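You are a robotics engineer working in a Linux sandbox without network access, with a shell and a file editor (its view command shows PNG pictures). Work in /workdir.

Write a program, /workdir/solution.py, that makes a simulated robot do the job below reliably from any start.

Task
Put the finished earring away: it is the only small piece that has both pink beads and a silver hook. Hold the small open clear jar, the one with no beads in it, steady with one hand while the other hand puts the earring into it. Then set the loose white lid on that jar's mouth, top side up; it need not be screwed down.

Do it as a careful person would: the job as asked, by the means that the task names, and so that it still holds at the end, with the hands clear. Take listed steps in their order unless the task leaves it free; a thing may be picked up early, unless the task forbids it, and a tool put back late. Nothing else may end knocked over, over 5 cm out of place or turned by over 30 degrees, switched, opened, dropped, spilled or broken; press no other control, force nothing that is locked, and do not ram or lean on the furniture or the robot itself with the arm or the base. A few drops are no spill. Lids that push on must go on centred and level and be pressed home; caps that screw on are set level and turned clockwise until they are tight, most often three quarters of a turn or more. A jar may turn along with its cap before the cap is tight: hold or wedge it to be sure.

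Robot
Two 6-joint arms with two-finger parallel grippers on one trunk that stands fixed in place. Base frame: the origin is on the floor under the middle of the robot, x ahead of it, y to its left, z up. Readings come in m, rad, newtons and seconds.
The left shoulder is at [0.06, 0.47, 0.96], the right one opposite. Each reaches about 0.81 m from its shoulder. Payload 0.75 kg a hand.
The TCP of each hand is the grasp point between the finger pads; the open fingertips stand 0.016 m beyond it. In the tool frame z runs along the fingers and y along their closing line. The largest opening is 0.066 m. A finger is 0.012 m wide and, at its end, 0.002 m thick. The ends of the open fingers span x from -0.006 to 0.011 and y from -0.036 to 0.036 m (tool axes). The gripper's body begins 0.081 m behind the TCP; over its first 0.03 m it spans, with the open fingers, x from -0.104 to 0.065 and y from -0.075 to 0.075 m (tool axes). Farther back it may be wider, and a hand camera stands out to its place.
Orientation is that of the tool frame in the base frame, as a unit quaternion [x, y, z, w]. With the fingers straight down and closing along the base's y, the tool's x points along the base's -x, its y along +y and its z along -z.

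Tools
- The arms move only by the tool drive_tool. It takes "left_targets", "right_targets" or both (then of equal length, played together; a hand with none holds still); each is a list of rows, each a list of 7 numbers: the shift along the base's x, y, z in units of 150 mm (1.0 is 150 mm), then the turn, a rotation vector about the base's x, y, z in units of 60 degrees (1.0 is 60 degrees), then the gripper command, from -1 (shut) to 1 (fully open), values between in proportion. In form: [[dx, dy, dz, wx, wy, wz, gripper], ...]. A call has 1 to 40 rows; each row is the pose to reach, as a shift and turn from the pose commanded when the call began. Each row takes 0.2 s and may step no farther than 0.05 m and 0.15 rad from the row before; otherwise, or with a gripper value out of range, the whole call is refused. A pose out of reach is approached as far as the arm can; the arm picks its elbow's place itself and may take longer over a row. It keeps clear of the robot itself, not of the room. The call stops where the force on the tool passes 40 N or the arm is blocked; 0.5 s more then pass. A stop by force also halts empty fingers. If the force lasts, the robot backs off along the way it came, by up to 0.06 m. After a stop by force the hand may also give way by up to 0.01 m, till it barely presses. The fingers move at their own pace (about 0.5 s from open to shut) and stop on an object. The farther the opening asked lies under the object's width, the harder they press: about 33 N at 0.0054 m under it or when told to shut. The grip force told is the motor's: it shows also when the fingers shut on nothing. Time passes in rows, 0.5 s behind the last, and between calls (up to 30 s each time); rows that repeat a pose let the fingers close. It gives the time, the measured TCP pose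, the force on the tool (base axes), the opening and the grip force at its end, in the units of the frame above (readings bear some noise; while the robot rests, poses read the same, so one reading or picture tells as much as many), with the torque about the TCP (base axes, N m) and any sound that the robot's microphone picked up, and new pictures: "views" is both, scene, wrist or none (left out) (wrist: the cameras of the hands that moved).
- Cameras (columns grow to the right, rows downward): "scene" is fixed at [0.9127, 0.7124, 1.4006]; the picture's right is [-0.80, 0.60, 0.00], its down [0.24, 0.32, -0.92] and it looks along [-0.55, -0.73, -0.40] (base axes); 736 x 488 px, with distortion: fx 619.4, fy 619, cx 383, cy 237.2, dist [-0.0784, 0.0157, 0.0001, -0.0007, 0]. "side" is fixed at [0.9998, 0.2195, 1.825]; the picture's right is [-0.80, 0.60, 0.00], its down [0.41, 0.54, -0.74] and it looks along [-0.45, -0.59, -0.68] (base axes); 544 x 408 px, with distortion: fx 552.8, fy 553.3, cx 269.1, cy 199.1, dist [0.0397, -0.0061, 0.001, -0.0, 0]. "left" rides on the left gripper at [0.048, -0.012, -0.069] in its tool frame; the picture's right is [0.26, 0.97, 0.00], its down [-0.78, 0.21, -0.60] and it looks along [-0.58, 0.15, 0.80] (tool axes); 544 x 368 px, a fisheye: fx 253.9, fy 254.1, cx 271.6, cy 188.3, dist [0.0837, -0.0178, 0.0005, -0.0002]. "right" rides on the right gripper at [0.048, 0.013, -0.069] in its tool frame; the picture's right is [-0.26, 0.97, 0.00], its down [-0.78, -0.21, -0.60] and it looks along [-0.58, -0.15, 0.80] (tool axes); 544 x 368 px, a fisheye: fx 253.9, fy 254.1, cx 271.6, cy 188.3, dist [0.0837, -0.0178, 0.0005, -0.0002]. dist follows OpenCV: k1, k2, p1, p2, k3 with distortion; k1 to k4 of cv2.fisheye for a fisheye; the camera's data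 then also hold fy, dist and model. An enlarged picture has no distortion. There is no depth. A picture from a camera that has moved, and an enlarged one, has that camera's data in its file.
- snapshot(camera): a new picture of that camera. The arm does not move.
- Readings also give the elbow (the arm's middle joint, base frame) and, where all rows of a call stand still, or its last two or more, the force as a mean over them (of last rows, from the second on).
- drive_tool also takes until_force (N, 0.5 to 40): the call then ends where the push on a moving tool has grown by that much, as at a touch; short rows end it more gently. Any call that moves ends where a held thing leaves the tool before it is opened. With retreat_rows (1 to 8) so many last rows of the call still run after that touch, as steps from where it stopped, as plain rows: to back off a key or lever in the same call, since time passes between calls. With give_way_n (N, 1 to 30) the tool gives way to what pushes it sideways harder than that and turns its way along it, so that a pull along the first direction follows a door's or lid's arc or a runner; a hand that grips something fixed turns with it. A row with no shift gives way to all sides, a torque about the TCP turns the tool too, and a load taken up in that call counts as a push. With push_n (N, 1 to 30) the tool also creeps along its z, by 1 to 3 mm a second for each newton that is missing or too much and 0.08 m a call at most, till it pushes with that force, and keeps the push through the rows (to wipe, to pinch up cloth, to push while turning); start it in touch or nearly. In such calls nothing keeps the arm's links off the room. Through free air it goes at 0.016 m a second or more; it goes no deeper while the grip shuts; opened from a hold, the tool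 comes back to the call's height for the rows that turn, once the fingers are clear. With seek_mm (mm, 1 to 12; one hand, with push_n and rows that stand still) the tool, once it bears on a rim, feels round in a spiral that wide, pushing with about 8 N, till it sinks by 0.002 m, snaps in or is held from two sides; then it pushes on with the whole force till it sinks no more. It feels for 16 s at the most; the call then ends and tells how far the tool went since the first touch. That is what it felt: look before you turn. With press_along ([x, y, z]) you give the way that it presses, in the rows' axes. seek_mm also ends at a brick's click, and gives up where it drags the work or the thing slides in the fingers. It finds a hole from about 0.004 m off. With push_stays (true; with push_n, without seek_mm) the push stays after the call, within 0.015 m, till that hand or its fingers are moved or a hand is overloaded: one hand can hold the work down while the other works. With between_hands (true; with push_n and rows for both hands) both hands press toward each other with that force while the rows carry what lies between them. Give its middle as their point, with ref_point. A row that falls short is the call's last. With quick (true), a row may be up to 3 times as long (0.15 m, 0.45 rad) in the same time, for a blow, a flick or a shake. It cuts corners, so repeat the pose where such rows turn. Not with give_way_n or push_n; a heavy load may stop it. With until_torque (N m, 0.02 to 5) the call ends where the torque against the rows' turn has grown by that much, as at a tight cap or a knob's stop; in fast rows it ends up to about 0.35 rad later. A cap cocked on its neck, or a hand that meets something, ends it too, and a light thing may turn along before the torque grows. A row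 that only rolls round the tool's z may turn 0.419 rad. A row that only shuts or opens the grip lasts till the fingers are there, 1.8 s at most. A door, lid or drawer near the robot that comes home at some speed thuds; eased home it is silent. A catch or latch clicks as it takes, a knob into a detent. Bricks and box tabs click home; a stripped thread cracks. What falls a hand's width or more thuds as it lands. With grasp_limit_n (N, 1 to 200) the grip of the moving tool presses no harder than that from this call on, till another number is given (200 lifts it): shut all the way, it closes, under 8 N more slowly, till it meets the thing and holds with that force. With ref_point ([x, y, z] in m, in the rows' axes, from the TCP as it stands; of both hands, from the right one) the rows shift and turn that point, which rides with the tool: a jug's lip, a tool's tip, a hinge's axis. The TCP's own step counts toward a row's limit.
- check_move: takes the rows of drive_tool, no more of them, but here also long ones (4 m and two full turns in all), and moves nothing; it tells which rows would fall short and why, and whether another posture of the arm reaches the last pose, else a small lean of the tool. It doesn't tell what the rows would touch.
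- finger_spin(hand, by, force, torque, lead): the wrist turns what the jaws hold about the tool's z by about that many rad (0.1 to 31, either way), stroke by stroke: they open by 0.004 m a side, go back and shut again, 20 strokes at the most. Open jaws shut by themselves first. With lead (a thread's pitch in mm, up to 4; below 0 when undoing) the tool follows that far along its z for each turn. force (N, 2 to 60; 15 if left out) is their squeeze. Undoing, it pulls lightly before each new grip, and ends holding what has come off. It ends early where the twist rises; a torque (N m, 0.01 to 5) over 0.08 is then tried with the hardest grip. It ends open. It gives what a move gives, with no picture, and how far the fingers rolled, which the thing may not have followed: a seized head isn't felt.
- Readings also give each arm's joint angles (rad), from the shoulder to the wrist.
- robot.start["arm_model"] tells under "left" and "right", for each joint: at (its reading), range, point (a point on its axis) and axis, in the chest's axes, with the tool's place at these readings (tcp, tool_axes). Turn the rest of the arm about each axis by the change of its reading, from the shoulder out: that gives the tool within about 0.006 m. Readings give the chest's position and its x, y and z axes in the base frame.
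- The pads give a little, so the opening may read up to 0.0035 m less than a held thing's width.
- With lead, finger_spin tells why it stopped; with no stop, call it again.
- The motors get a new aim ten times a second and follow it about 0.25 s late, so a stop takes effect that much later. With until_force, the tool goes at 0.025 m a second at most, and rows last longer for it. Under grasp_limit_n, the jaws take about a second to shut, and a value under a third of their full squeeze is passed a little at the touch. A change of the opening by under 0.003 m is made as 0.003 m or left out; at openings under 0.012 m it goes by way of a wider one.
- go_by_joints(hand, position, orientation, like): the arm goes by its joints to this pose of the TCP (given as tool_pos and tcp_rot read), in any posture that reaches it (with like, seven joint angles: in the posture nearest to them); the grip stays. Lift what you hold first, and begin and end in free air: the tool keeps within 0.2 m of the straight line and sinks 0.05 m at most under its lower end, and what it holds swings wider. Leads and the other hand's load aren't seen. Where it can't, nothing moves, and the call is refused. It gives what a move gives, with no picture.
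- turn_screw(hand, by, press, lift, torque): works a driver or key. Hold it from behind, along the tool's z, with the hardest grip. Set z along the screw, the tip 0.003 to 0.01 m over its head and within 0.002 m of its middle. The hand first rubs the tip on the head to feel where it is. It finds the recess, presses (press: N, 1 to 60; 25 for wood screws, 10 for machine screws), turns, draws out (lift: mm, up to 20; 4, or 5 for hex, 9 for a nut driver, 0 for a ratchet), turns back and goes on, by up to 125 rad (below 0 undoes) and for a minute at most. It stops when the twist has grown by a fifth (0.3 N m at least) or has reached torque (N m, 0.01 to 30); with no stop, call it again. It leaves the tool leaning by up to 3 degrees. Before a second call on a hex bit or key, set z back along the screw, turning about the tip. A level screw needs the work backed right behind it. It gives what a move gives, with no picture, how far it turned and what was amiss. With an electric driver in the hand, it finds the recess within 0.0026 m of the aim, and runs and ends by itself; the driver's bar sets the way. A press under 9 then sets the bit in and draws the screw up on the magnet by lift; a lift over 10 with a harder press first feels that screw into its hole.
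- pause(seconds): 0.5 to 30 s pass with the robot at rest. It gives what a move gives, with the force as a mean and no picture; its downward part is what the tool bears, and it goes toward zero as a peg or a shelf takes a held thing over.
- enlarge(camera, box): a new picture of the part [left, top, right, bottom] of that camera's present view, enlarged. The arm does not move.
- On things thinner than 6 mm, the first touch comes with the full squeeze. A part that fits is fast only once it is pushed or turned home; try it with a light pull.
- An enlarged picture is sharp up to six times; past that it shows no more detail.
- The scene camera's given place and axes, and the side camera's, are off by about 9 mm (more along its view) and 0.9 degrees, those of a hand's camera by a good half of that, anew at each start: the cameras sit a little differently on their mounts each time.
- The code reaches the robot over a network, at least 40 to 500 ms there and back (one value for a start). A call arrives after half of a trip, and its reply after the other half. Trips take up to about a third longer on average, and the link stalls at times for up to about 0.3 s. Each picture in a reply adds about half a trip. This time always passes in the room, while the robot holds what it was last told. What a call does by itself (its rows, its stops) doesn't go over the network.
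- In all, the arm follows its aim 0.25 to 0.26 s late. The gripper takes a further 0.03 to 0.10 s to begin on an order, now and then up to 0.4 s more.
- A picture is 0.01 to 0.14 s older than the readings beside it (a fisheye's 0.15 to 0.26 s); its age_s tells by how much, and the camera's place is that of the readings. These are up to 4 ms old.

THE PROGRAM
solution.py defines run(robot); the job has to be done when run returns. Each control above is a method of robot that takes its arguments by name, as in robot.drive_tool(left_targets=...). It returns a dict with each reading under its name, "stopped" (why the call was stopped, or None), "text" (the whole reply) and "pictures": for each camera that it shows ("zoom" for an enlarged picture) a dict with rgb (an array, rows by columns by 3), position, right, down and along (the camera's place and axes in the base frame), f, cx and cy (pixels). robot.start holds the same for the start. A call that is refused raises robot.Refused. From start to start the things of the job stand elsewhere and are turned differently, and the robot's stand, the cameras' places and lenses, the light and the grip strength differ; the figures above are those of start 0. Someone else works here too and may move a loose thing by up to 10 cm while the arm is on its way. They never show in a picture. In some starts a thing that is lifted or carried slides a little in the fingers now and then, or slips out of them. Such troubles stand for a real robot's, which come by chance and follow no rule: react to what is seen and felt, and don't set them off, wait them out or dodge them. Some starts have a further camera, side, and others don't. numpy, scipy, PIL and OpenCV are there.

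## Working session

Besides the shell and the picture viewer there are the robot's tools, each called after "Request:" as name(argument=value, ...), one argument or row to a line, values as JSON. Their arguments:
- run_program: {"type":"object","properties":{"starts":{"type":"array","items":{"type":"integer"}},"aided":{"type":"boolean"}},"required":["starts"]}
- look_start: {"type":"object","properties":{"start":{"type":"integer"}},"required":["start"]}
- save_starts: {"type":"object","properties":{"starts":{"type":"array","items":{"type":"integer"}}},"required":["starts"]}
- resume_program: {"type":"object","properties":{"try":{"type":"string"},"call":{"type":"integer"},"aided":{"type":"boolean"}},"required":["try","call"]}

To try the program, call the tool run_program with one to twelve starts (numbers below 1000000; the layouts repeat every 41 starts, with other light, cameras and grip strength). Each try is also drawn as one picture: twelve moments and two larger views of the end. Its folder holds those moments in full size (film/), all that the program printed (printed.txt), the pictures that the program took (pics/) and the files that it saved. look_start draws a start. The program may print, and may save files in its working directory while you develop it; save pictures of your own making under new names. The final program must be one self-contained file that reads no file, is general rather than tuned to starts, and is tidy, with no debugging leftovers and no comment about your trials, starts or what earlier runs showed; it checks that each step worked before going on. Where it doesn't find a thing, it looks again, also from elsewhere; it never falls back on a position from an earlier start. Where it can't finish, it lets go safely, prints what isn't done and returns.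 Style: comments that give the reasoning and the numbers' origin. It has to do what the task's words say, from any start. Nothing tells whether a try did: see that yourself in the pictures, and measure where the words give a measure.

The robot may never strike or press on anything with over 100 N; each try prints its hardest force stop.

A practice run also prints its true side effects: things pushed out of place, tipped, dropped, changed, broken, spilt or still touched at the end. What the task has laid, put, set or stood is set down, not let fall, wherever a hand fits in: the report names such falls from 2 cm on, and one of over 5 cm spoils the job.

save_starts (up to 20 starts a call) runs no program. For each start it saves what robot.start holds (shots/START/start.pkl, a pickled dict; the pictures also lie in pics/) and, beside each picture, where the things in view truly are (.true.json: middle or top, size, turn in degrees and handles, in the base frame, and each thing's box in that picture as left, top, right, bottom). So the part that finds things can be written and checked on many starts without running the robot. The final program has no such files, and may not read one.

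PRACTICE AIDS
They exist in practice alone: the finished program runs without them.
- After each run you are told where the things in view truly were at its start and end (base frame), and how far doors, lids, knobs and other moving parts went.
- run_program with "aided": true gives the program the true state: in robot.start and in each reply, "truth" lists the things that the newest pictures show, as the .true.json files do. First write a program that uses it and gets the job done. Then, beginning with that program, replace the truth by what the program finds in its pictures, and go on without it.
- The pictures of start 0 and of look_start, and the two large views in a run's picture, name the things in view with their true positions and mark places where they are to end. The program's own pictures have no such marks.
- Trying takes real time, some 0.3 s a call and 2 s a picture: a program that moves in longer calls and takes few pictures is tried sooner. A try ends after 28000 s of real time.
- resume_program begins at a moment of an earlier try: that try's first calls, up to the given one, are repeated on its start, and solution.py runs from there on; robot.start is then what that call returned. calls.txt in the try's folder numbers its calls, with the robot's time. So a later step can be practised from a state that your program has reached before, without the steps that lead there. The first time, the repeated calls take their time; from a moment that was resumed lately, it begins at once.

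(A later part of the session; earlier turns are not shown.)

View /workdir/runs/065_start341/film.png

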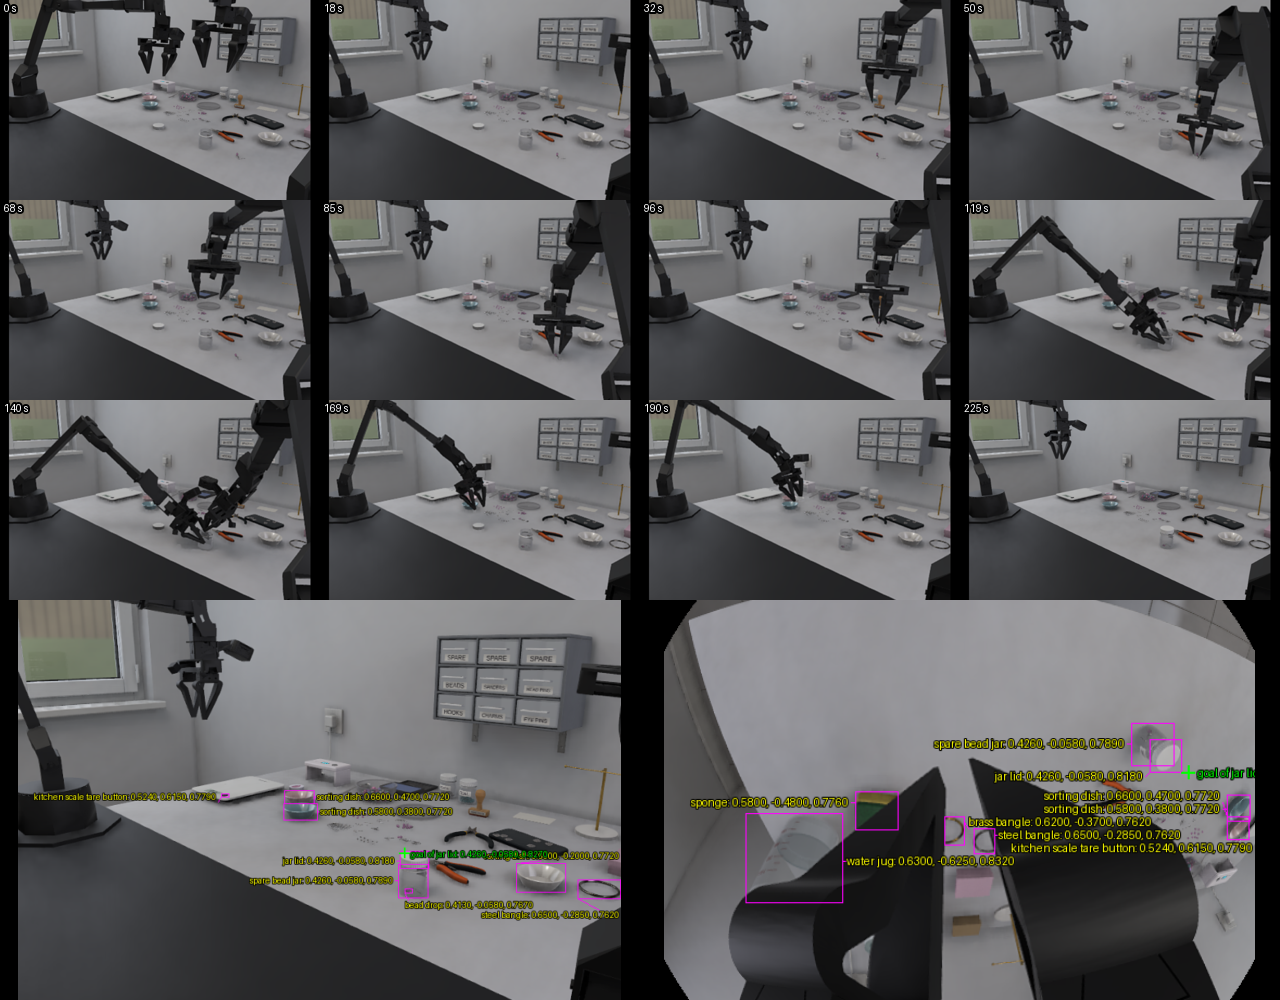

